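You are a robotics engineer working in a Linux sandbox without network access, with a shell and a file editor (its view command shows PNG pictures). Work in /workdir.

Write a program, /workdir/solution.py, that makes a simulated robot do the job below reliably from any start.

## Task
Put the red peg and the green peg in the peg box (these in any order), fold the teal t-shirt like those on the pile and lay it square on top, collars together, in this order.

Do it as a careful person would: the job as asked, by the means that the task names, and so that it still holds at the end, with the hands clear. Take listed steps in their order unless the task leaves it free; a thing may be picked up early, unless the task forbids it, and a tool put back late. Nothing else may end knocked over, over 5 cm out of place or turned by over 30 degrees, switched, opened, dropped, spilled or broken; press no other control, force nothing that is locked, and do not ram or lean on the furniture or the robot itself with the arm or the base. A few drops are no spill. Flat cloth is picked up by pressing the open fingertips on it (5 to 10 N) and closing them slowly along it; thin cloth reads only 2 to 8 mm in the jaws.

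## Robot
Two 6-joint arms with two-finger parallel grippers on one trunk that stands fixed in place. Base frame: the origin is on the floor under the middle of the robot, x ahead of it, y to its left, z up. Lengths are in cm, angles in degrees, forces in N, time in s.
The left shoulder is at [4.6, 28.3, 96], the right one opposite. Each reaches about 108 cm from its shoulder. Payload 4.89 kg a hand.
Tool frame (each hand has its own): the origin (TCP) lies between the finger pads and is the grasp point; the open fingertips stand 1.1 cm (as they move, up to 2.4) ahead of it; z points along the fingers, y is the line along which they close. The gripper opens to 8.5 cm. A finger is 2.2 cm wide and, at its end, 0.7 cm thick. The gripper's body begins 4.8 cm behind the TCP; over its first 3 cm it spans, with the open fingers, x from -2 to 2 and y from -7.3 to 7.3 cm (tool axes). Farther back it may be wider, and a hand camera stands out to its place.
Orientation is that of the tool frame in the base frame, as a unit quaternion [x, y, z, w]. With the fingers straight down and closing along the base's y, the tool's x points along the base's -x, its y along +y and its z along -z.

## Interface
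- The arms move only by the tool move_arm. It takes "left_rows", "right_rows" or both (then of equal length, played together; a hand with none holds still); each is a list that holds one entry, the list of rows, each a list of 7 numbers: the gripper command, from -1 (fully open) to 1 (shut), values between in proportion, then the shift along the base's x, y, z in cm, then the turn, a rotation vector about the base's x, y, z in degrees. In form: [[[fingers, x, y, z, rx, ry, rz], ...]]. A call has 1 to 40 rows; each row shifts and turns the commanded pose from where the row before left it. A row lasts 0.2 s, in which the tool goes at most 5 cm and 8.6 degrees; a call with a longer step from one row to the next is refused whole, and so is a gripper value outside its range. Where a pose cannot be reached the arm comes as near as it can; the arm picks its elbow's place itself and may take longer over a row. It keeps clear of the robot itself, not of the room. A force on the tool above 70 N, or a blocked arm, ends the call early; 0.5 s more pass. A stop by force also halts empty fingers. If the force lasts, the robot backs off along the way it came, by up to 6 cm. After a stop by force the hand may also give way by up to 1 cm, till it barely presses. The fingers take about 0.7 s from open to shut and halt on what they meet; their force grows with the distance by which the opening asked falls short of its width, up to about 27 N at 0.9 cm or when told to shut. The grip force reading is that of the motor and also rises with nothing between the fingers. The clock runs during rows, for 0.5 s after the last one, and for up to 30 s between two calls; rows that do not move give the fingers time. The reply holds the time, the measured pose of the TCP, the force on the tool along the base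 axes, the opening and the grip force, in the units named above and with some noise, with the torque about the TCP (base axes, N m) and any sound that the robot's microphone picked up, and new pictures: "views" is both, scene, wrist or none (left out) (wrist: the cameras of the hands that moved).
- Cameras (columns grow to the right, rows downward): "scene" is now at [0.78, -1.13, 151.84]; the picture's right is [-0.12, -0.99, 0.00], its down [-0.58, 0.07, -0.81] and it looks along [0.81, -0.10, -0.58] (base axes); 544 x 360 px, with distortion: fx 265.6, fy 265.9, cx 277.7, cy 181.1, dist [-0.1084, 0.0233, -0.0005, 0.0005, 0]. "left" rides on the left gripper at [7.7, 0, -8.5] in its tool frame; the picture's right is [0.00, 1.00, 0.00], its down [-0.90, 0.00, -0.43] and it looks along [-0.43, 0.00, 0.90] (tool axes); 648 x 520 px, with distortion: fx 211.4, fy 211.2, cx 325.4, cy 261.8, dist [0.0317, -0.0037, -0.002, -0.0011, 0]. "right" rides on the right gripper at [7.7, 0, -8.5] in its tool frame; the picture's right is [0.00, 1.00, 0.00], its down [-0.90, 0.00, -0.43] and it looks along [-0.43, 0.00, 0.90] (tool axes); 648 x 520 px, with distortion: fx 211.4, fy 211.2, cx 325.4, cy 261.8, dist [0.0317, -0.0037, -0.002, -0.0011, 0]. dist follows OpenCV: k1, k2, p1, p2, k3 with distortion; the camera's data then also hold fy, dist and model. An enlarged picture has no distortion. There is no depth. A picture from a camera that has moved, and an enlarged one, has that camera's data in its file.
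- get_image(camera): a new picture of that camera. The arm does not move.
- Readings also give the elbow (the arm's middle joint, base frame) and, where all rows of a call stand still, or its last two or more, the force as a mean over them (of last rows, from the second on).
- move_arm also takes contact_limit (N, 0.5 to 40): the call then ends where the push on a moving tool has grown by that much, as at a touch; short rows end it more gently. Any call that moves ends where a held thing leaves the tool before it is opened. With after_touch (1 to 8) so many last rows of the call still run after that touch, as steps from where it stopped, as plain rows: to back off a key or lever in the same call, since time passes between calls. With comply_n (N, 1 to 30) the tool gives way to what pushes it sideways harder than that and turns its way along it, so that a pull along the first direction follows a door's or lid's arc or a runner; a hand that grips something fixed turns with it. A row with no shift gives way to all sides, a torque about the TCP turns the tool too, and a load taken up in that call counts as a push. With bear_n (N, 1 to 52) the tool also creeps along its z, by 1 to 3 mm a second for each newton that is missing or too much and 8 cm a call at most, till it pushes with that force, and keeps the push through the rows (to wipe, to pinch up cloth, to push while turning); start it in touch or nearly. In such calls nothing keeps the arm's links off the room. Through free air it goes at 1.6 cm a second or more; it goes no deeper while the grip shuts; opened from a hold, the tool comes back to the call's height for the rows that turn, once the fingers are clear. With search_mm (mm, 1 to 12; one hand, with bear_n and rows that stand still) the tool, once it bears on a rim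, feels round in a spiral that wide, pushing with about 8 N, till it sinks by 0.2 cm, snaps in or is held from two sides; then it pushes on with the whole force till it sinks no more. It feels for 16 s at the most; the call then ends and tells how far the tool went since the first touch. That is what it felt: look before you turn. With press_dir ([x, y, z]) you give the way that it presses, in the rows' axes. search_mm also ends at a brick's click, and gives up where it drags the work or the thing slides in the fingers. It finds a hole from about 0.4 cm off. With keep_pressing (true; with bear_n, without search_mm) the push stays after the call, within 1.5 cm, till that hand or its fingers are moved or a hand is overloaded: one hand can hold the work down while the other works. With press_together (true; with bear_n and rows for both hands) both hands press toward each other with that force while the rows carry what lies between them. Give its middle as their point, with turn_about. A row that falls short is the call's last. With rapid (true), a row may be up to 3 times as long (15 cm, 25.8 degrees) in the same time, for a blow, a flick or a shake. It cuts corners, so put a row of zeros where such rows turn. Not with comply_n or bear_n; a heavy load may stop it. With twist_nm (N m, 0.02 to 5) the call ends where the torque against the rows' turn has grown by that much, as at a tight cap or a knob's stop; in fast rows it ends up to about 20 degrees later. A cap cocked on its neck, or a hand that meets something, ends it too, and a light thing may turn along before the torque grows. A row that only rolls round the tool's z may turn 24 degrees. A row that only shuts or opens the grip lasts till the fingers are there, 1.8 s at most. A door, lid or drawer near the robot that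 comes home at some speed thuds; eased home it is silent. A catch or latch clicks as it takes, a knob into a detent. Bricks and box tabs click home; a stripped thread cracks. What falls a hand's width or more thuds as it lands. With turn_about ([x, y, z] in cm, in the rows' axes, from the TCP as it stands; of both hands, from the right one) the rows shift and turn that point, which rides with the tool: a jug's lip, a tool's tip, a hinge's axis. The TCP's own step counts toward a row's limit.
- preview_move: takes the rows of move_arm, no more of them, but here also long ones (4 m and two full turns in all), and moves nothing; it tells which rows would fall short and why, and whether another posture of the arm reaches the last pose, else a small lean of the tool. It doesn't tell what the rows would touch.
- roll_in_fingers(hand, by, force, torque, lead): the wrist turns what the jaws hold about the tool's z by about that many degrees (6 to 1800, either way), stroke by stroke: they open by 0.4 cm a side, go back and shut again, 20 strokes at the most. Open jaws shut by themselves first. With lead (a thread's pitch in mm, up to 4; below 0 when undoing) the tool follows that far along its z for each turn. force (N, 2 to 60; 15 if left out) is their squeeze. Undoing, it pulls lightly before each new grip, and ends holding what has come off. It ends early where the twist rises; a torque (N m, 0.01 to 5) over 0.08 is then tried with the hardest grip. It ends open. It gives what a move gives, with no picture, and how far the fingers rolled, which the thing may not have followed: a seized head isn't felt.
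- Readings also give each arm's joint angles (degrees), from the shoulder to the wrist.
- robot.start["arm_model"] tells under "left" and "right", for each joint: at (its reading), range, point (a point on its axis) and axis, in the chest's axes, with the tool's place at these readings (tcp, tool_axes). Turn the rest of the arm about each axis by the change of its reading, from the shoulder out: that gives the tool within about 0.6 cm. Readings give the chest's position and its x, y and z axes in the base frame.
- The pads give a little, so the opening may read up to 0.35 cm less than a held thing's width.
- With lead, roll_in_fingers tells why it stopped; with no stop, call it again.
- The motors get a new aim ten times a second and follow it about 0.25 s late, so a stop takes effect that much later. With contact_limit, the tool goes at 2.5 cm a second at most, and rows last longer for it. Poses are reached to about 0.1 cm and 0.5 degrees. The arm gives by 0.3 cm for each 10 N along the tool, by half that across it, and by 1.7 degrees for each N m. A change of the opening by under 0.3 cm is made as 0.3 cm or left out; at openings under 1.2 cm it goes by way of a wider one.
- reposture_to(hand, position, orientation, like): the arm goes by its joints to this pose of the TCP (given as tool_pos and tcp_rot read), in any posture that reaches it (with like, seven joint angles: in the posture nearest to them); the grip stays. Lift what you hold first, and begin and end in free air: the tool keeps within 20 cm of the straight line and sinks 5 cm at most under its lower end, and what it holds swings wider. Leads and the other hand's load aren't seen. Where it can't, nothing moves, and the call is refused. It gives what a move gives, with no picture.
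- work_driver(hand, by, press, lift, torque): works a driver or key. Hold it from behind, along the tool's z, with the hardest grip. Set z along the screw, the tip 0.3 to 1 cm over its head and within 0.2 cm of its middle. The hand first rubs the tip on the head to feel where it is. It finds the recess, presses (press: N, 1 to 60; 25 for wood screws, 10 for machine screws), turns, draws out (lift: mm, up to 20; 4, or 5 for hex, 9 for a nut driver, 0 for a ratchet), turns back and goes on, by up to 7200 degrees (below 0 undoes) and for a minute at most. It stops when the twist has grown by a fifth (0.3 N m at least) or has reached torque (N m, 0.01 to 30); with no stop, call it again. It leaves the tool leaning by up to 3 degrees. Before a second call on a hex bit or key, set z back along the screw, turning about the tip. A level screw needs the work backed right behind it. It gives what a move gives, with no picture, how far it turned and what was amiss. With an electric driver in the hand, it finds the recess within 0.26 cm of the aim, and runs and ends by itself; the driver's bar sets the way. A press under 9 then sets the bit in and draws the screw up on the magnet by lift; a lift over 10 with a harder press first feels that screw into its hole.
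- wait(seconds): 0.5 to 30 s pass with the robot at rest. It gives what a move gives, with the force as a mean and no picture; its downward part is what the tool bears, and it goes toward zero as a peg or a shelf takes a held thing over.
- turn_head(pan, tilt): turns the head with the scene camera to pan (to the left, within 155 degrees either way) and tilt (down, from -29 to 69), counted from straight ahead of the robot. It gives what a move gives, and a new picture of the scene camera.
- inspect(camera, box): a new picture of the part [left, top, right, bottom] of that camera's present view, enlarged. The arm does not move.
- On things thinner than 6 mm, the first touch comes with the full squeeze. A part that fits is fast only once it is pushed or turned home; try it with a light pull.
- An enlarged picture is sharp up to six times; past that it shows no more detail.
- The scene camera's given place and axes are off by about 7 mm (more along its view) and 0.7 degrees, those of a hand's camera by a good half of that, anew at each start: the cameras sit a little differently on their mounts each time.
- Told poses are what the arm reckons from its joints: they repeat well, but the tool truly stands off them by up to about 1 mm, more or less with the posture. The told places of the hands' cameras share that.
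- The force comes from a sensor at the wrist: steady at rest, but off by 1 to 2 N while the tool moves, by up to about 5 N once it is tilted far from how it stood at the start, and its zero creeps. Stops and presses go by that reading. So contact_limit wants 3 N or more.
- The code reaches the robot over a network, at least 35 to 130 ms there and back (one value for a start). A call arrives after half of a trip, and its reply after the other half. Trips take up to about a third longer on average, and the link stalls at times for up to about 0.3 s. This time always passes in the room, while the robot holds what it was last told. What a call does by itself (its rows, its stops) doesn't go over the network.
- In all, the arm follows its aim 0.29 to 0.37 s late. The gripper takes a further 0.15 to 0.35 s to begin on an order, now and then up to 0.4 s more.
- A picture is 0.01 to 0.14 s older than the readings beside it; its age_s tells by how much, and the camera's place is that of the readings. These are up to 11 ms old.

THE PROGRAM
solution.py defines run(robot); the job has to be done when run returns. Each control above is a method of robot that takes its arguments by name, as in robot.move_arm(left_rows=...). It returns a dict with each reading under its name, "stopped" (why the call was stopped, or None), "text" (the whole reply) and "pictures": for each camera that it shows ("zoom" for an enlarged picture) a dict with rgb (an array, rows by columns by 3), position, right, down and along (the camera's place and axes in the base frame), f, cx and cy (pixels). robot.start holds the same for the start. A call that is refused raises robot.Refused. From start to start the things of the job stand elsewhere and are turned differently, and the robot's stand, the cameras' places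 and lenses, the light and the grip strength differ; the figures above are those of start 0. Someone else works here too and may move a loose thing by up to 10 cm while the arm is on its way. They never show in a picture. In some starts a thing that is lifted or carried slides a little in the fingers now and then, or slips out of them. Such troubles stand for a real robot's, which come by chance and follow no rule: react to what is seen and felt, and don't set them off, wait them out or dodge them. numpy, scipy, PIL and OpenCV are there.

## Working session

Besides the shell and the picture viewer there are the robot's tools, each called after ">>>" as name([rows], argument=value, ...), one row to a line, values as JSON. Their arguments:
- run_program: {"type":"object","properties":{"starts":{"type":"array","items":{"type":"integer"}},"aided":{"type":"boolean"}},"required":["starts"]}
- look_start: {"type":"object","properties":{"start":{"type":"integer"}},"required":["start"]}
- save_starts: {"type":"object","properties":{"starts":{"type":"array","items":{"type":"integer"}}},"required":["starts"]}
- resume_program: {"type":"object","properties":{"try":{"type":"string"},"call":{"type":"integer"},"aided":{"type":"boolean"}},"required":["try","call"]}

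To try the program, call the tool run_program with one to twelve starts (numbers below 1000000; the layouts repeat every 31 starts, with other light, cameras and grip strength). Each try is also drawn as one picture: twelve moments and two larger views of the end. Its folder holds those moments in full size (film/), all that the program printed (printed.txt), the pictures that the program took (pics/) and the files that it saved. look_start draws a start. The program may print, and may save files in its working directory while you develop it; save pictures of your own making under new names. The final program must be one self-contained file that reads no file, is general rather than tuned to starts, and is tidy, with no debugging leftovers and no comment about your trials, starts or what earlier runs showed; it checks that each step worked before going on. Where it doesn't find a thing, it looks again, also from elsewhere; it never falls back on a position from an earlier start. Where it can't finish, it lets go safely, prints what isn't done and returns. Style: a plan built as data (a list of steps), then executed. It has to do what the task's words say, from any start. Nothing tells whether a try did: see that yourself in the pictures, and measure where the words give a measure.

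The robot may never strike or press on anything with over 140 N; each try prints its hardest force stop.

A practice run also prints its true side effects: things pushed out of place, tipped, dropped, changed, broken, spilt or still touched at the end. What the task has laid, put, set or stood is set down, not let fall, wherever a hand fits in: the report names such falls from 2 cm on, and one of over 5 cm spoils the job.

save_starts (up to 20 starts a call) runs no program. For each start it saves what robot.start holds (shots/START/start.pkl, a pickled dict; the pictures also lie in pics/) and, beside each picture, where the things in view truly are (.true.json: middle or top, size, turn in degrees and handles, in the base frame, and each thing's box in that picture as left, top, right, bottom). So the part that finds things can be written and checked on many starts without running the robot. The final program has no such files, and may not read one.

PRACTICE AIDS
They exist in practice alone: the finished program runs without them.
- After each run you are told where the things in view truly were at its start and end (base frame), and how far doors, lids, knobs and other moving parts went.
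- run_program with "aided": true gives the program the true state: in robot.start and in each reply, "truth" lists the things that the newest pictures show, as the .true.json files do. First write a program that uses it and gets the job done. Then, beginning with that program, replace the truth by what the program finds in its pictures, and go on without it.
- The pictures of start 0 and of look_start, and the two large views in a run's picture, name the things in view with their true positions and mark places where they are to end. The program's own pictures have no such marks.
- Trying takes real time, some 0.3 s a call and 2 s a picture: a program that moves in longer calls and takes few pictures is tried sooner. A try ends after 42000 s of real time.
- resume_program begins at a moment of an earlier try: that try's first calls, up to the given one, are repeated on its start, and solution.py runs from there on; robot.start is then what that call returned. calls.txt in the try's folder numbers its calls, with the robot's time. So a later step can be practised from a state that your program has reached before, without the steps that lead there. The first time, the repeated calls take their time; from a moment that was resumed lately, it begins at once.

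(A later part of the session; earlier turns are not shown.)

```bash
cd /workdir/dev; cat p2_vision.py
```

```text
# ---------------------------------------------------------------- pictures

def project(picture, points):
    shift = points - np.asarray(picture['position'])
    depth = shift @ np.asarray(picture['along'])
    x, y = (shift @ np.asarray(picture[axis]) / np.maximum(depth, 1e-3) for axis in ('right', 'down'))
    r2 = np.minimum(x * x + y * y, 10)
    if picture.get('dist') is not None:
        k1, k2, p1, p2, k3 = picture['dist']
        gain = 1 + k1 * r2 + k2 * r2 ** 2 + k3 * r2 ** 3
        x, y = (x * gain + 2 * p1 * x * y + p2 * (r2 + 2 * x * x),
                y * gain + p1 * (r2 + 2 * y * y) + 2 * p2 * x * y)
    pixels = np.stack([picture['f'] * x + picture['cx'], picture.get('fy', picture['f']) * y + picture['cy']], -1)
    pixels[(depth <= 0) | (r2 > 4.5)] = -1000
    return pixels.astype(np.float32)


def see_mount(picture, tcp, rot):
    """How far a hand's camera sits off its given place, in tool axes, by the dark pads of the open fingers."""
    light = cv2.GaussianBlur(np.log(picture['rgb'].max(-1).astype(np.float32) + 10), (0, 0), 0.8)
    points, normals = sampled([PAD_OUTLINE], 0.2)
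    probes = np.array([np.vstack([np.insert(points + out * normals, 1, side * 4.265, axis=1) for side in (1, -1)])
                       for out in (0.12, -0.12)])

    def contrast(shifts):
        pixels = project(picture, tcp + (probes - shifts[..., None, None, :]) @ rot.as_matrix().T)
        values = ndimage.map_coordinates(light, [pixels[..., 1], pixels[..., 0]], order=1)
        return np.tanh(2 * (values[..., 0, :] - values[..., 1, :])).mean(-1)

    shifts = np.mgrid[-1.2:1.21:0.15, -1.05:1.06:0.15, -1.8:1.81:0.2].reshape(3, -1).T
    start = shifts[contrast(shifts).argmax()]
    best = optimize.minimize(lambda shift: -contrast(shift), start, method='Nelder-Mead',
                             options={'xatol': 0.01, 'initial_simplex': start + 0.1 * np.eye(4, 3)})
    return best.x if -best.fun > 0.75 else None


def chroma(rgb):
    logs = np.log(rgb.astype(np.float32) + 4)
    return np.stack([logs[..., 0] - logs[..., 1], logs[..., 2] - logs[..., 1], logs[..., 1]], -1)


def disc(radius):
    size = 2 * int(round(radius)) + 1
    return cv2.getStructuringElement(cv2.MORPH_ELLIPSE, (size, size))


class Top:
    """A picture redrawn from above at one height, and sorted into colours measured against the table's."""

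    def __init__(self, picture, centre, z, half=45, scale=4):
        self.scale, self.z, self.eye = scale, z, np.asarray(picture['position'])
        self.corner = vec(centre[0], centre[1]) - half + 0.5 / scale
        steps = np.arange(int(2 * half * scale)) / scale
        self.grid = np.stack(np.meshgrid(self.corner[0] + steps, self.corner[1] + steps, indexing='ij'), -1)
        pixels = project(picture, np.dstack([self.grid, np.full(self.grid.shape[:2], z)]))
        rgb = cv2.GaussianBlur(np.ascontiguousarray(picture['rgb']), (3, 3), 0.7)
        inside = ((pixels > 1) & (pixels < vec(rgb.shape[1], rgb.shape[0]) - 2)).all(-1)
        inside[[0, -1]] = inside[:, [0, -1]] = False
        sample = chroma(rgb[::4, ::4]).reshape(-1, 3)
        wood = sample[(np.abs(sample[:, :2] - WOOD) < 0.12).all(-1)]
        wood = np.median(wood, 0) if len(wood) > 50 else vec(*WOOD, 4.8)
        a, b, light = np.moveaxis(chroma(cv2.remap(rgb, pixels, None, cv2.INTER_LINEAR)) - wood, -1, 0)
        grey = (a > -0.42) & (a < -0.09) & (b > 0.17) & (b < 0.6)
        self.seen = inside & ~self.grown(self.cleaned(grey & (light < -0.95), 0.5), 0.8)
        self.table = inside & (np.abs(a) < 0.12) & (np.abs(b) < 0.14)
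        self.blue = inside & (a < -0.3) & (b > 0.66)
        self.teal = inside & (a < -0.4) & (b > 0.2) & (b < 0.66) & (b < 0.1 - 0.85 * a) & (light > -1.3)
        self.red = inside & (a > 0.28) & (b > -0.15)
        self.green = inside & (a < -0.33) & (b < 0.12)
        self.white = inside & grey & (light > -0.5)

    def grown(self, mask, radius):
        return cv2.dilate(mask.astype(np.uint8), disc(radius * self.scale)) > 0

    def cleaned(self, mask, radius):
        return cv2.morphologyEx(mask.astype(np.uint8), cv2.MORPH_OPEN, disc(radius * self.scale)) > 0

    def closed(self, mask, radius):
        return ndimage.binary_fill_holes(~self.cleaned(~mask, radius))

    def hull(self, blob):
        corners = cv2.convexHull(cv2.findNonZero(blob.astype(np.uint8)))
        return cv2.fillConvexPoly(np.zeros(blob.shape, np.uint8), corners, 1) > 0

    def area(self, mask):
        return mask.sum() / self.scale ** 2

    def blobs(self, mask, least, most):
        labels, _ = ndimage.label(mask)
        areas = np.bincount(labels.ravel()) / self.scale ** 2
        return [labels == i for i in np.argsort(-areas) if i and least <= areas[i] <= most][:12]

    def rim_share(self, blob, mask):
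        rim = self.grown(blob, 2.2) & ~self.grown(blob, 1.0) & self.seen
        return mask[rim].mean() if rim.any() else 0.0

    def contour(self, blob):
        line = max(cv2.findContours(blob.astype(np.uint8), cv2.RETR_EXTERNAL, cv2.CHAIN_APPROX_NONE)[0], key=len)
        return line[:, 0, ::-1] / self.scale + self.corner

    def rect(self, blob, z):
        (x, y), (length, width), az = cv2.minAreaRect(self.contour(blob).astype(np.float32))
        return Rect((x, y, z), az, length + 1 / self.scale, width + 1 / self.scale)

    def read(self, field, points):
        cells = (points - self.corner) * self.scale
        return ndimage.map_coordinates(field, [cells[..., 0], cells[..., 1]], order=1, mode='nearest')

    def fit(self, blob, lines, guesses, z, usable=None):
        """Lay lines (the blob on their right) on the blob's edge; gives their frame and the mean misfit."""
        inward = ndimage.distance_transform_edt(blob) - ndimage.distance_transform_edt(~blob) - blob + 0.5
        inward /= self.scale
        weight = (self.seen if usable is None else self.seen & usable).astype(float)
        points, normals = sampled(lines)
        offsets = vec(0, 1.5, -1.5)[:, None]
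        probes = points + offsets[..., None] * normals

        def misfit(poses):
            x, y, angle = (poses[..., i, None, None] for i in range(3))
            cos, sin = np.cos(angle / 15), np.sin(angle / 15)
            places = np.stack([x + cos * probes[..., 0] - sin * probes[..., 1],
                               y + sin * probes[..., 0] + cos * probes[..., 1]], -1)
            errors = np.minimum(np.abs(self.read(inward, places) - 0.9 * offsets), 1.5)
            counts = self.read(weight, places)
            hidden = 1 - counts.mean((-1, -2))
            return (errors * counts).mean((-1, -2)) + 0.4 * hidden + 3 * np.maximum(hidden - 0.45, 0)

        starts = np.array([[*guess.origin[:2], 15 * np.radians(guess.az)] for guess in guesses])
        simplex = np.vstack([np.zeros(3), 0.8 * np.eye(3)])
        best = min((optimize.minimize(misfit, start, method='Nelder-Mead',
                                      options={'xatol': 0.05, 'fatol': 0.003, 'initial_simplex': start + simplex})
                    for start in starts[np.argsort(misfit(starts))[:5]]), key=lambda result: result.fun)
        return Frame((*best.x[:2], z), wrap(np.degrees(best.x[2] / 15))), float(best.fun)


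def sampled(lines, spacing=1.0):
    """Evenly spaced points along lines, and the normals to their right."""
    points, normals = [], []
    for start, end in (leg for line in lines for leg in zip(np.array(line[:-1]), np.array(line[1:]))):
        length = np.linalg.norm(end - start)
        count = max(int(round(length / spacing)), 1)
        points += [start + (end - start) * (i + 0.5) / count for i in range(count)]
        normals += [vec(end[1] - start[1], start[0] - end[0]) / length] * count
    return np.array(points), np.array(normals)


def rect_line(rect):
    a, b = rect.length / 2, rect.width / 2
    return [(-a, -b), (-a, b), (a, b), (a, -b), (-a, -b)]


def collar_depth(s):
    return np.interp(abs(s), list(COLLAR_PROFILE), list(COLLAR_PROFILE.values()))


def collar_line(half_width):
    return [(collar_depth(s), s) for s in np.linspace(-half_width, half_width, 21)]


def hem_line(half_width, sides, t=SHIRT_LENGTH):
    """The hem at t, and that much of both sides."""
    return [(t - sides, half_width), (t, half_width), (t, -half_width), (t - sides, -half_width)]


def see_shirt(top, folded=False):
    cloth = top.cleaned(top.teal, 0.5)
    blobs = [blob for blob in top.blobs(cloth, 60, 6000) if top.rim_share(blob, top.table | top.white) > 0.4]
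    blobs.sort(key=lambda blob: top.rim_share(blob, top.table) < 0.25)
    if not blobs:
        return None
    if folded:
        return top.hull(blobs[0])
    print_patch = top.grown(top.red, 0.6) & top.closed(blobs[0], 5) & ~top.table
    return ndimage.binary_fill_holes(blobs[0] | print_patch)


def see_packet(top, blob, like):
    """The folded shirt's rectangle by the middles of its edges, and how far anything stands out of that."""
    rect, contour = top.rect(blob, like.origin[2]).facing(like.az), top.contour(blob)
    for _ in range(3):
        points, half = rect.local(contour), vec(rect.length, rect.width) / 2
        edges, slopes = np.zeros((2, 2)), []
        for axis in (0, 1):
            for end, side in enumerate((-1, 1)):
                edge = points[(np.abs(points[:, 1 - axis]) < 0.7 * half[1 - axis]) & (side * points[:, axis] > 0)]
                if len(edge) < 10:
                    return None, None
                slope, edges[end, axis] = np.polyfit(edge[:, 1 - axis], edge[:, axis], 1)
                slopes.append(slope if axis else -slope)
        rect = Rect(rect.at(*edges.mean(0)), rect.az + np.degrees(np.mean(slopes)), *(edges[1] - edges[0]))
    return rect, float((np.abs(rect.local(contour)) - vec(rect.length, rect.width) / 2).max())


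def see_box(top, z):
    blobs = [blob for blob in top.blobs(top.closed(top.blue, 0.7), 70, 330) if top.rim_share(blob, top.table) > 0.4]
    return top.rect(blobs[0], z) if blobs else None


def see_pile(top, z):
    """The top shirt of the pile, pointing from its print to its collar."""
    for blob in top.blobs(top.cleaned(top.closed(top.cleaned(top.white, 0.4) | top.red, 0.6), 2), 280, 800):
        if top.rim_share(blob, top.table) > 0.3 and top.area(blob & top.red) > 5:
            rect = top.rect(blob, z)
            return rect.facing(azimuth(rect.origin[:2] - top.grid[blob & top.red].mean(0)))
    return None


def see_peg(top, colour, z):
    found = []
    for blob in top.blobs(~top.cleaned(~getattr(top, colour), 0.4), 2.5, 32):
        points = top.grid[blob]
        axis = np.linalg.eigh(np.cov(points.T))[1][:, 1]
        spans = Frame(points.mean(0), azimuth(axis)).local(points)
        (near, right), (far, left) = np.percentile(spans, [1, 99], axis=0)
        bare = top.rim_share(blob, top.table | top.blue | top.green | top.red)
        if 4 < far - near < 11 and left - right < 5 and top.rim_share(blob, top.white) < 0.25:
            middle = points.mean(0) + axis * (near + far) / 2
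            found.append((bare - 0.1 * abs(far - near - 7), Frame((*middle, z), azimuth(axis))))
    return max(found, key=lambda item: item[0])[1] if found else None


def see_edge(top, near):
    """The table's edge on the robot's side, as a frame abreast of a point on the table, facing inward."""
    table = max(top.blobs(top.cleaned(top.closed(top.table, 0.8), 1), 500, 1e5), key=np.sum, default=None)
    if table is None:
        return None
    points = top.contour(table)
    points = points[top.read(top.grown(~top.seen, 1.5).astype(float), points) == 0] - near[:2]
    best = (0, None, None)
    for az in azimuth(near) + np.arange(-70, 70, 0.5):
        depths = points @ heading(az)[:2]
        counts, bins = np.histogram(depths, np.arange(-60, -2, 0.5))
        counts = counts[1:] + counts[:-1]
        if counts.max() > best[0]:
            best = (counts.max(), az, np.abs(depths - bins[counts.argmax() + 1]) < 0.7)
    if best[0] < 25 * top.scale:
        return None
    inliers = points[best[2]]
    az = best[1] + wrap(azimuth(np.linalg.eigh(np.cov(inliers.T))[1][:, 0]) - best[1], 180)
    return Frame(level(near, top.z) + heading(az) * (inliers.mean(0) @ heading(az)[:2]), az)
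```

```bash
cd /workdir/dev; sed -n 1,470p p3_job.py
```

```text
# ---------------------------------------------------------------- the job

Push = namedtuple('Push', 'cost hand path end')


def pushes(pile, home):
    """The pushes within reach that take the pile towards its place, each against one of its sides."""
    twist, found = wrap(home.az - pile.az), []
    for quarter in range(4):
        face = pile.facing(pile.az + 90 * quarter)
        halfway = face.moved(0, 0, twist / 2)
        ahead, left = halfway.local(home.origin)
        ahead = max(ahead, 0.1)
        left = np.clip(left, -0.5 * ahead, 0.5 * ahead)
        end = halfway.moved(ahead, left, twist / 2)
        back, aside = -face.length / 2 - 1.3, -face.length / 2 * left / ahead
        stations = [(face, back - 4), (face, back), (end, back), (end, back - 4)]
        for hand in HANDS:
            yaw = natural_yaw(hand, face.at(back), face.az) - face.az

            def path(lean):
                tips = [(frame.at(along, aside, 1.0 + lean / 25), frame.az) for frame, along in stations]
                return [(tip, leaned(hand, tip, tool(az + yaw, 18, az), lean)) for tip, az in tips]

            lean = least_tilt(lambda lean: [(hand, *pose) for pose in path(lean)], most=14)
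            if lean is not None:
                cost = gap(end.origin, home.origin) + 0.03 * lean + 0.003 * gap(end.origin, arm_base(hand))
                found.append(Push(cost, hand, path(lean), pile.placed(end.origin, home.az)))
    return found


class Job:
    """The steps of the job, and what they know of the table."""

    def __init__(self, robot):
        self.robot, self.arms = robot, Arms(robot)
        self.z = USUAL_TABLE_HEIGHT
        self.table = None           # on the near edge, facing inward
        self.table_span = None      # how far the table runs to the right and to the left of that frame
        self.lane = None            # on the near edge, in the middle of the work area
        self.places = {}            # where each thing was last seen
        self.mounts = {}            # how far the hands' cameras sit off their given places
        self.box_home = self.pile_home = self.pile_aside = self.pile = None
        self.pile_fetched = False
        self.pile_height = PILE_HEIGHT
        self.rider = None           # outline of the laid shirt in the pile's frame
        self.fold_width = self.fold_length = None
        self.loose_end = ('left', 90)       # the hand that starts spreading, and the bearing of its corner
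        self.shirt = None           # at the collar, facing the hem
        self.outline = None         # the shirt's points in that frame
        self.sleeves = None         # how far the sleeves reached to each side while the shirt lay flat
        self.packet = None          # the folded shirt, facing its collar
        self.misses = 0             # how often in a row the present step has missed

    @property
    def deeper(self):
        """What the misses add to the bite of the next pinch."""
        return 0.7 * min(self.misses, 2)

    # ------------------------------------------------------------ moving about

    def above(self, point, height):
        return level(point, self.z + height)

    def travel(self, goals, clear=12.0):
        """Go to {hand: (tip, rot, opening)} through free air, by way of a height that clears the things."""
        arms, rise, halfway, over = self.arms, {}, {}, {}
        for hand, (tip, rot, *_) in goals.items():
            start = arms.tip(hand)
            if start[2] < self.z + clear:
                rise[hand] = (self.above(start, clear),)
            over[hand] = (level(tip, max(tip[2], self.z + clear)), *goals[hand][1:])
            if (rot * arms.rot(hand).inv()).magnitude() > np.radians(110):
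                middle = (level(start, max(start[2], self.z + clear)) + over[hand][0]) / 2
                halfway[hand] = (middle, tool(outward(hand, middle)))
        down = {hand: goal for hand, goal in goals.items() if goal[0][2] < self.z + clear}
        arms.move(*[dict(key, step=step) for key, step in ((rise, 4.9), (halfway, 10), (over, 10), (down, 4.9)) if key],
                  pause())

    def parked(self, hand):
        return vec(45, 52 * SIDE[hand], self.z + 31), tool(-20 * SIDE[hand]), OPEN

    def alone(self, hand, pose):
        """Goals for one hand, with the other out of its way unless it is holding something."""
        other = OTHER[hand]
        busy = self.arms.holds(other) or gap(self.arms.tip(other), self.parked(other)[0]) < 2
        return {hand: pose} if busy else {hand: pose, other: self.parked(other)}

    def park(self):
        self.travel({hand: self.parked(hand) for hand in HANDS})

    def touch(self, hand, depth):
        """Go down till the fingertips touch; gives their height."""
        arms = self.arms
        if not arms.move({hand: (arms.tip(hand) - depth * UP,), 'step': 0.5}, feel=4):
            raise Trouble('felt nothing under the fingers')
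        return arms.tip(hand)[2] - corner_drop(arms.rot(hand))

    # ------------------------------------------------------------ looking

    def picture(self, hand):
        """A picture from a hand's camera, with that camera's true place."""
        arms, picture = self.arms, self.robot.get_image(camera=hand)['pictures'][hand]
        if self.mounts.get(hand) is None and arms.width(hand) > OPEN - 0.1:
            self.mounts[hand] = see_mount(picture, vec(*arms.reading[hand + '_tool_pos']), arms.rot(hand))
        if self.mounts.get(hand) is None:
            return picture
        return dict(picture, position=picture['position'] + arms.rot(hand).apply(self.mounts[hand]))

    def view(self, point, height=26.0, back=0.0, tilt=0.0, hand=None, az=None):
        """A picture from a hand that stands over a point, or that far back from it."""
        hand = hand or nearest_hand(point)
        az = outward(hand, point) if az is None else az
        tip = self.above(point - back * heading(az), height)
        for _ in range(20):
            if slack(hand, tip, tool(az, tilt)) > 0.8:
                break
            tip = tip - heading(outward(hand, tip))
        self.travel(self.alone(hand, (tip, tool(az, tilt), OPEN)))
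        return self.picture(hand)

    def detect(self, thing, picture, centre, half, scale=4):
        if thing == 'box':
            return see_box(Top(picture, centre, self.z + BOX_HEIGHT, half, scale), self.z)
        if thing == 'pile':
            return see_pile(Top(picture, centre, self.z + self.pile_height - 1, half, scale), self.z)
        top = Top(picture, centre, self.z + PEG_THICKNESS / 2, half, scale)
        if thing == 'shirt':
            blob = see_shirt(top)
            return None if blob is None else Frame((*top.grid[blob].mean(0), self.z), 0)
        return see_peg(top, thing, self.z)

    def glance(self, pan):
        """Look over the table with the head and note what shows."""
        picture = self.robot.turn_head(pan=pan, tilt=40)['pictures']['scene']
        centre = self.places.get('shirt', 90 * heading(pan))
        for thing in ('shirt', 'box', 'pile', 'red', 'green'):
            found = self.detect(thing, picture, centre, 65, 3)
            if found:
                self.places[thing] = found.origin
        return picture

    def find(self, thing):
        """See a thing from close above; if it isn't where it was, search with the head and the hands."""
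        shirt = self.places['shirt']
        searches = [None, 0, shirt, shirt + 25 * self.table.y, shirt - 25 * self.table.y, 30, -30]
        for search in searches:
            if isinstance(search, int):
                self.park()
                self.glance(search)
            elif search is not None:
                found = self.detect(thing, self.view(search, 36, 10), search, 55, 3)
                if not found:
                    continue
                self.places[thing] = found.origin
            for _ in range(2):
                place = self.places.get(thing)
                if place is None:
                    break
                height, back = (30, -2) if thing == 'pile' else (22, -3)
                found = self.detect(thing, self.view(place, height, back), place, 30)
                if not found:
                    break
                self.places[thing] = found.origin
                if gap(found.origin, place) < 5:
                    return found
        raise Trouble(f'cannot find the {thing}' + (' peg' if thing in ('red', 'green') else ''))

    def look_at_lane(self, ahead, height=38.0, left=0.0):
        """The shirt from above: the top view and the shirt's patch in it."""
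        spot = self.lane.at(ahead, left)
        for hand in sorted((hand for hand in HANDS if not self.arms.holds(hand)), key=lambda hand: gap(spot, arm_base(hand))):
            top = Top(self.view(spot, height, 0, 12, hand, self.lane.az), self.lane.at(22, left), self.z + 0.5)
            blob = see_shirt(top)
            if blob is not None:
                self.places['shirt'] = vec(*top.grid[blob].mean(0), self.z)
                return top, blob
        self.park()
        self.glance(0)
        raise Trouble('cannot see the shirt')

    def survey(self):
        for hand in HANDS:
            self.picture(hand)
        self.park()
        for pan in (0, -30, 30):
            self.glance(pan)
            if len(self.places) == 5:
                break
        if 'shirt' not in self.places:
            raise Trouble('cannot find the shirt')
        heap = self.places['shirt']
        scene = self.glance(round(azimuth(heap)))
        for back in (12, 22, 4):
            picture = self.view(heap, 34, back)
            self.table = see_edge(Top(picture, heap, self.z, 55, 3), heap)
            if self.table:
                break
        else:
            raise Trouble("cannot find the table's edge")
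        self.feel_table(Top(picture, heap, self.z, 55, 3))
        self.table = see_edge(Top(picture, heap, self.z, 55, 3), heap) or self.table
        self.table.origin[2] = self.z
        top = Top(scene, heap, self.z, 90, 2)
        bare = self.table.local(top.grid[max(top.blobs(top.cleaned(top.table, 2), 500, 1e5), key=np.sum)])
        self.table_span = np.percentile(bare[np.abs(bare[:, 0] - 22) < 14, 1], [0.3, 99.7])
        self.lane = self.table

    def feel_table(self, top):
        free = ndimage.distance_transform_edt(top.table) / top.scale
        spot = top.grid.reshape(-1, 2)[np.argmax(np.minimum(free, 7) - 0.05 * np.linalg.norm(top.grid, axis=-1))]
        spot = self.above(spot, 8)
        hand = nearest_hand(spot)
        self.travel(self.alone(hand, (spot, tool(outward(hand, spot)), 3.2)))
        self.z = self.touch(hand, 18)

    # ------------------------------------------------------------ pegs

    def stow_peg(self, colour):
        for _ in range(7):
            box, peg = self.find('box'), self.find(colour)
            if (np.abs(box.local(peg.origin)) < vec(box.length, box.width) / 2 - 1.5).all():
                return
            hand, tilt, relay = self.plan_carry(peg, box)
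            try:
                if self.take_peg(hand, colour, peg, tilt):
                    self.carry_peg(hand, colour, box, tilt, relay)
            except Trouble:
                self.let_go()
        raise Trouble(f'the {colour} peg does not get into the box')

    def plan_carry(self, peg, box):
        """The hand and its tilt, and a spot to hand the peg on if no hand reaches both it and the box."""
        def tilt_for(hand, goal, axis):
            return least_tilt(lambda t: [(hand, self.above(p, h), tool(natural_yaw(hand, p, az), t))
                                         for p, az in ((peg.origin, peg.az), (goal, axis)) for h in (0.5, 9)], most=28)

        def towards_box(hand):
            return box.facing(outward(hand, box.origin)).az

        ways = [(tilt_for(hand, box.origin + 2 * heading(outward(hand, box.origin)), towards_box(hand)), hand, None)
                for hand in HANDS]
        if all(way[0] is None for way in ways):
            relay = self.table.moved(5.5, self.table.local(self.places['shirt'])[1], 90)
            ways = [(tilt_for(hand, relay.origin, relay.az), hand, relay) for hand in HANDS]
        ways = [way for way in ways if way[0] is not None]
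        if not ways:
            raise Trouble('a peg is out of reach')
        tilt, hand, relay = min(ways, key=lambda way: (way[0], gap(peg.origin, arm_base(way[1]))))
        return hand, tilt, relay

    def take_peg(self, hand, colour, peg, tilt):
        arms = self.arms
        rot, opening = tool(natural_yaw(hand, peg.origin, peg.az), tilt), 4.6
        ahead, left = peg.local(self.places.get('pile', peg.at(0, 99)))
        if np.hypot(ahead, left) < 22:
            rot, opening = turn(peg.x, np.copysign(12, left)) * rot, 3.4
        self.travel(self.alone(hand, (self.above(peg.origin, 0.5) - 6 * rot.apply(UP), rot, opening)))
        now = self.detect(colour, self.picture(hand), peg.origin, 16, 6)
        if not now or gap(now.origin, peg.origin) > 2 or abs(wrap(now.az - peg.az, 180)) > 20:
            return False
        rot = turn(UP, wrap(now.az - peg.az, 180)) * rot
        grip = self.above(now.origin, 0.35 + corner_drop(rot) + 0.4 * opening * abs(rot.as_matrix()[2, 1]))
        arms.move({hand: (grip - 3.5 * rot.apply(UP), rot)})
        if arms.move({hand: (grip,), 'step': 0.5}, feel=8) and arms.tip(hand)[2] > grip[2] + 0.6:
            return False
        arms.move(jaws(0, [hand], 2), pause())
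        if not 0.5 < arms.width(hand) < 2.6:
            arms.move(jaws(opening, [hand]))
            return False
        return True

    def carry_peg(self, hand, colour, box, tilt, relay):
        arms = self.arms
        goal = relay or box.facing(outward(hand, box.origin))
        rot = tool(natural_yaw(hand, goal.origin, goal.az), tilt)
        heap = self.table.local(self.places['shirt'])[1]
        keys = [{hand: (self.above(arms.tip(hand), 5),)}]
        if not relay and (self.table.local(arms.tip(hand))[1] - heap) * (self.table.local(goal.origin)[1] - heap) < 0:
            keys.append({hand: (self.table.at(7, heap, 5.5),)})
        hover = self.above(goal.origin, 5 if relay else 9)
        arms.move(*keys, {hand: (hover + (0 if relay else 1) * heading(azimuth(hover)), rot)}, pause())
        spot, floor = goal.origin, 0.0
        if not relay:
            picture = self.picture(hand)
            now = self.detect('box', picture, box.origin, 24)
            if now and gap(now.origin, box.origin) > 3:
                self.places['box'] = now.origin
                return self.carry_peg(hand, colour, now, tilt, None)
            spot, floor = goal.at(0, 2.0 if colour == 'red' else -2.0), 0.4
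        self.places[colour] = spot
        low = self.above(spot, floor + 0.4 + corner_drop(rot))
        arms.move({hand: (low + 5 * UP,)})
        if arms.move({hand: (low,), 'step': 0.5}, feel=5) and arms.tip(hand)[2] > low[2] + 2.2:
            arms.move({hand: (low + 8 * UP,)})
            raise Trouble('the peg struck something')
        arms.move(jaws(2.9, [hand]), pause(), {hand: (low + 8 * UP,)})

    # ------------------------------------------------------------ making room

    def make_room(self):
        table = self.table
        box, pile = self.find('box'), self.find('pile')
        self.fold_width = self.fold_width or pile.width + 0.2
        self.fold_length = self.fold_length or pile.length + 1.0
        box_side, pile_side = table.local(box.corners())[:, 1].min(), table.local(pile.corners())[:, 1].max()
        box_room = self.table_span[1] - table.local(box.origin)[1] - 9
        pile_room = table.local(pile.origin)[1] - self.table_span[0] - 14

        def shifts(left):
            return max(left + 24.5 - box_side, 0), max(pile_side - left + 26, 0)

        def merit(left):
            box_shift, pile_shift = shifts(left)
            excess = max(box_shift - box_room, 0) + max(pile_shift - pile_room, 0)
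            stacking = min(slack(*pose) for pose in listed(pair(table.moved(0, left - 24), 19, 8, 15, 0, 34)))
            return (0.4 * min(reach(table.moved(0, left), 4), 44) + min(stacking, 2)
                    - excess - 0.02 * box_shift - 0.06 * pile_shift)

        left = max(np.arange(-40.0, 40.0), key=lambda v: merit(v) - 0.005 * abs(2 * v - box_side - pile_side))
        self.lane = table.moved(0, left)
        box_shift, pile_shift = shifts(left)
        self.pile_aside = Frame(pile.origin - min(pile_shift + 1, pile_room) * table.y, pile.az)
        if pile_shift > 1.5:
            self.slide_pile(self.pile_aside)
        if box_shift > 1.5:
            self.box_home = self.box_home or box
            self.move_box(Frame(box.origin + min(box_shift + 1, box_room) * table.y, box.az))

    def move_box(self, goal):
        """Take the box by a wall and set it down at the goal."""
        arms = self.arms
        for _ in range(4):
            box = self.find('box').facing(goal.az)
            if gap(box.origin, goal.origin) < 1.5 and abs(wrap(box.az - goal.az)) < 8:
                return
            hand, ways = nearest_hand((box.origin + goal.origin) / 2), []
            for a, b in ((1, 0), (0, 1), (-1, 0), (0, -1)):
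                wall = (a * (box.length / 2 - 0.4), b * (box.width / 2 - 0.4), 2.2)
                rot = upright(hand, [box.at(*wall), goal.at(*wall)], box.az + 90 * abs(a), most=26)
                if rot is not None:
                    ways.append((gap(box.at(*wall), arm_base(hand)) - 100 * rot.apply(-UP)[2], wall, rot))
            if not ways:
                raise Trouble('the box is out of reach')
            _, wall, rot = min(ways, key=lambda way: way[0])
            self.travel(self.alone(hand, (box.at(*wall) + 3.5 * UP, rot, 3.4)))
            if arms.move({hand: (box.at(*wall),), 'step': 0.5}, feel=6):
                continue
            arms.move(jaws(0, [hand], 2), pause())
            try:
                if arms.holds(hand):
                    self.places['box'] = goal.origin
                    arms.move({hand: (goal.at(*wall) + 0.1 * UP, turn(UP, wrap(goal.az - box.az)) * rot), 'step': 2}, pause())
            except Trouble:
                self.places['box'] = level(arms.tip(hand), self.z)
            arms.move(jaws(3, [hand]), pause())
        raise Trouble('the box does not go where it should')

    def restore_box(self):
        if self.box_home:
            self.move_box(self.box_home)
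            self.box_home = None

    # ------------------------------------------------------------ the pile

    def track_pile(self, expected):
        """The pile's frame, from the outline of the uppermost shirt over the table."""
        z = self.z + self.pile_height + (-1 if self.rider is None else 1)
        self.places['pile'] = expected.origin
        for height, back in ((32, -2), (38, 8)):
            top = Top(self.view(expected.origin, height, back), expected.origin, z, 32)
            shrink = (top.z - self.z) / (top.eye[2] - self.z)
            below = top.grid + (top.grid - top.eye[:2]) * shrink / (1 - shrink)
            ahead, left = np.moveaxis(self.table.local(below), -1, 0)
            usable = (ahead > 1) & (left > self.table_span[0] + 3)
            if self.rider is None:
                cloth = top.cleaned(top.closed(top.cleaned(top.white & usable, 0.4) | top.red, 0.6), 2)
                blob = min(top.blobs(cloth, 150, 900), key=lambda blob: gap(top.grid[blob].mean(0), expected.origin),
                           default=None)
                line = rect_line(self.pile_home)
            else:
                blob, line, usable = see_shirt(top, folded=True), self.rider, None
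            if blob is not None:
                guesses = [Frame(origin, expected.az + angle) for angle in (-20, -10, 0, 10, 20)
                           for origin in (expected.origin, top.grid[blob].mean(0))]
                found, misfit = top.fit(blob, [line], guesses, self.z, usable)
                if misfit < 0.8:
                    self.places['pile'] = found.origin
                    return self.pile_home.placed(found.origin, found.az)
        raise Trouble('cannot make out the pile')

    def drag(self, thing, goal, height):
        """Press on the middle of a flat thing and draw it to a frame; gives the height at which it was felt."""
        arms, hand = self.arms, nearest_hand((thing.origin + goal.origin) / 2)
        rot = upright(hand, [self.above(thing.origin, height + 3), self.above(goal.origin, height)], thing.az, least=8)
        if rot is None:
            raise Trouble('the pile is out of reach')
        self.travel(self.alone(hand, (self.above(thing.origin, height + 2.5), rot, 8.0)))
        felt = self.touch(hand, 7) - self.z
        press = arms.tip(hand) - 0.65 * UP
        with suppress(Trouble):
            arms.move({hand: (press,)}, pause(),
                      {hand: (level(goal.origin, press[2]), turn(UP, wrap(goal.az - thing.az)) * rot), 'step': 1.6}, pause())
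        return felt

    def slide_pile(self, goal):
        """Draw the bare pile to a frame."""
        if self.pile_home is None:
            self.pile_home = self.pile = self.find('pile')
        for attempt in range(4):
            pile = self.pile = self.track_pile(self.pile)
            if gap(pile.origin, goal.origin) < 2.0 + 0.4 * attempt and abs(wrap(pile.az - goal.az)) < 6 + 3 * attempt:
                return
            self.pile_height = self.drag(pile, goal, self.pile_height)
            self.pile = pile.placed(goal.origin, goal.az)
        raise Trouble('the pile does not slide')

    def fetch_pile(self):
        """Bring the pile beside the folded shirt, as far in on the table as both hands can still lay it."""
        side = self.lane.local(self.packet.corners())[:, 1].min() - self.fold_width / 2 - 3.5
        for ahead in np.arange(10.0, 5.0, -1):
            goal = self.lane.moved(ahead, side)
            if least_tilt(lambda lean: listed(pair(goal, 11, self.pile_height + 2, 15, 0, lean)), 14, 26):
                break
        self.pile_fetched = True
        self.slide_pile(goal)

    def clear_pile(self):
        """Lift a spoilt shirt off or away from the pile, and slide the pile aside again."""
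        arms, lane = self.arms, self.lane
        top, blob = self.look_at_lane(9, 40, -12)
        if (np.abs(self.pile.local(top.grid[blob])) < vec(self.pile.length, self.pile.width) / 2 + 1).all(1).any():
            spot = self.above(top.grid.reshape(-1, 2)[ndimage.distance_transform_edt(blob).argmax()], self.pile_height + 7)
            hand = nearest_hand(spot)
            rot = stretched(hand, self.above(spot, 0), tool(outward(hand, spot)))
            self.travel(self.alone(hand, (spot, rot, 4.0)), self.pile_height + 10)
            self.pinch({hand: (level(spot, self.touch(hand, self.pile_height + 9) - 0.1), rot)}, 4.0, 0)
            arms.move({hand: (self.above(spot, 45),)}, {hand: (lane.at(20, 6, 48), tool(lane.az - 60 * SIDE[hand]))}, pause(2))
            self.let_go()
        self.rider = None
        self.slide_pile(self.pile_aside)
        self.pile_fetched = False

    def restore_pile(self):
        """Push the pile back by its sides, with the fingers spread so that it keeps its direction."""
        home = self.pile_home
        if home is None:
            return
        for attempt in range(8):
            pile = self.pile = self.track_pile(self.pile)
            if gap(pile.origin, home.origin) < 1.2 + 0.3 * attempt and abs(wrap(home.az - pile.az)) < 5 + attempt:
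                return
            ways = pushes(pile, home)
            if not ways:
                raise Trouble('the pile is out of reach')
            push = min(ways, key=lambda way: way.cost + 3 * min(then.cost for then in [way] + pushes(way.end, home)))
            hand, (tip, rot) = push.hand, push.path[0]
            self.travel(self.alone(hand, (tip + 3 * UP, rot, 7.5)), clear=15)
            self.pile = push.end
            self.arms.move({hand: push.path[0]}, *[{hand: pose, 'step': 1.5} for pose in push.path[1:3]], pause(),
                           {hand: push.path[3]})
        raise Trouble('the pile is not back in its place')

    # ------------------------------------------------------------ handling cloth

    def press(self, spots, opening, clear=10.0):
        """Press the open fingertips on the cloth at {hand: (point, rot)}."""
        arms = self.arms
```

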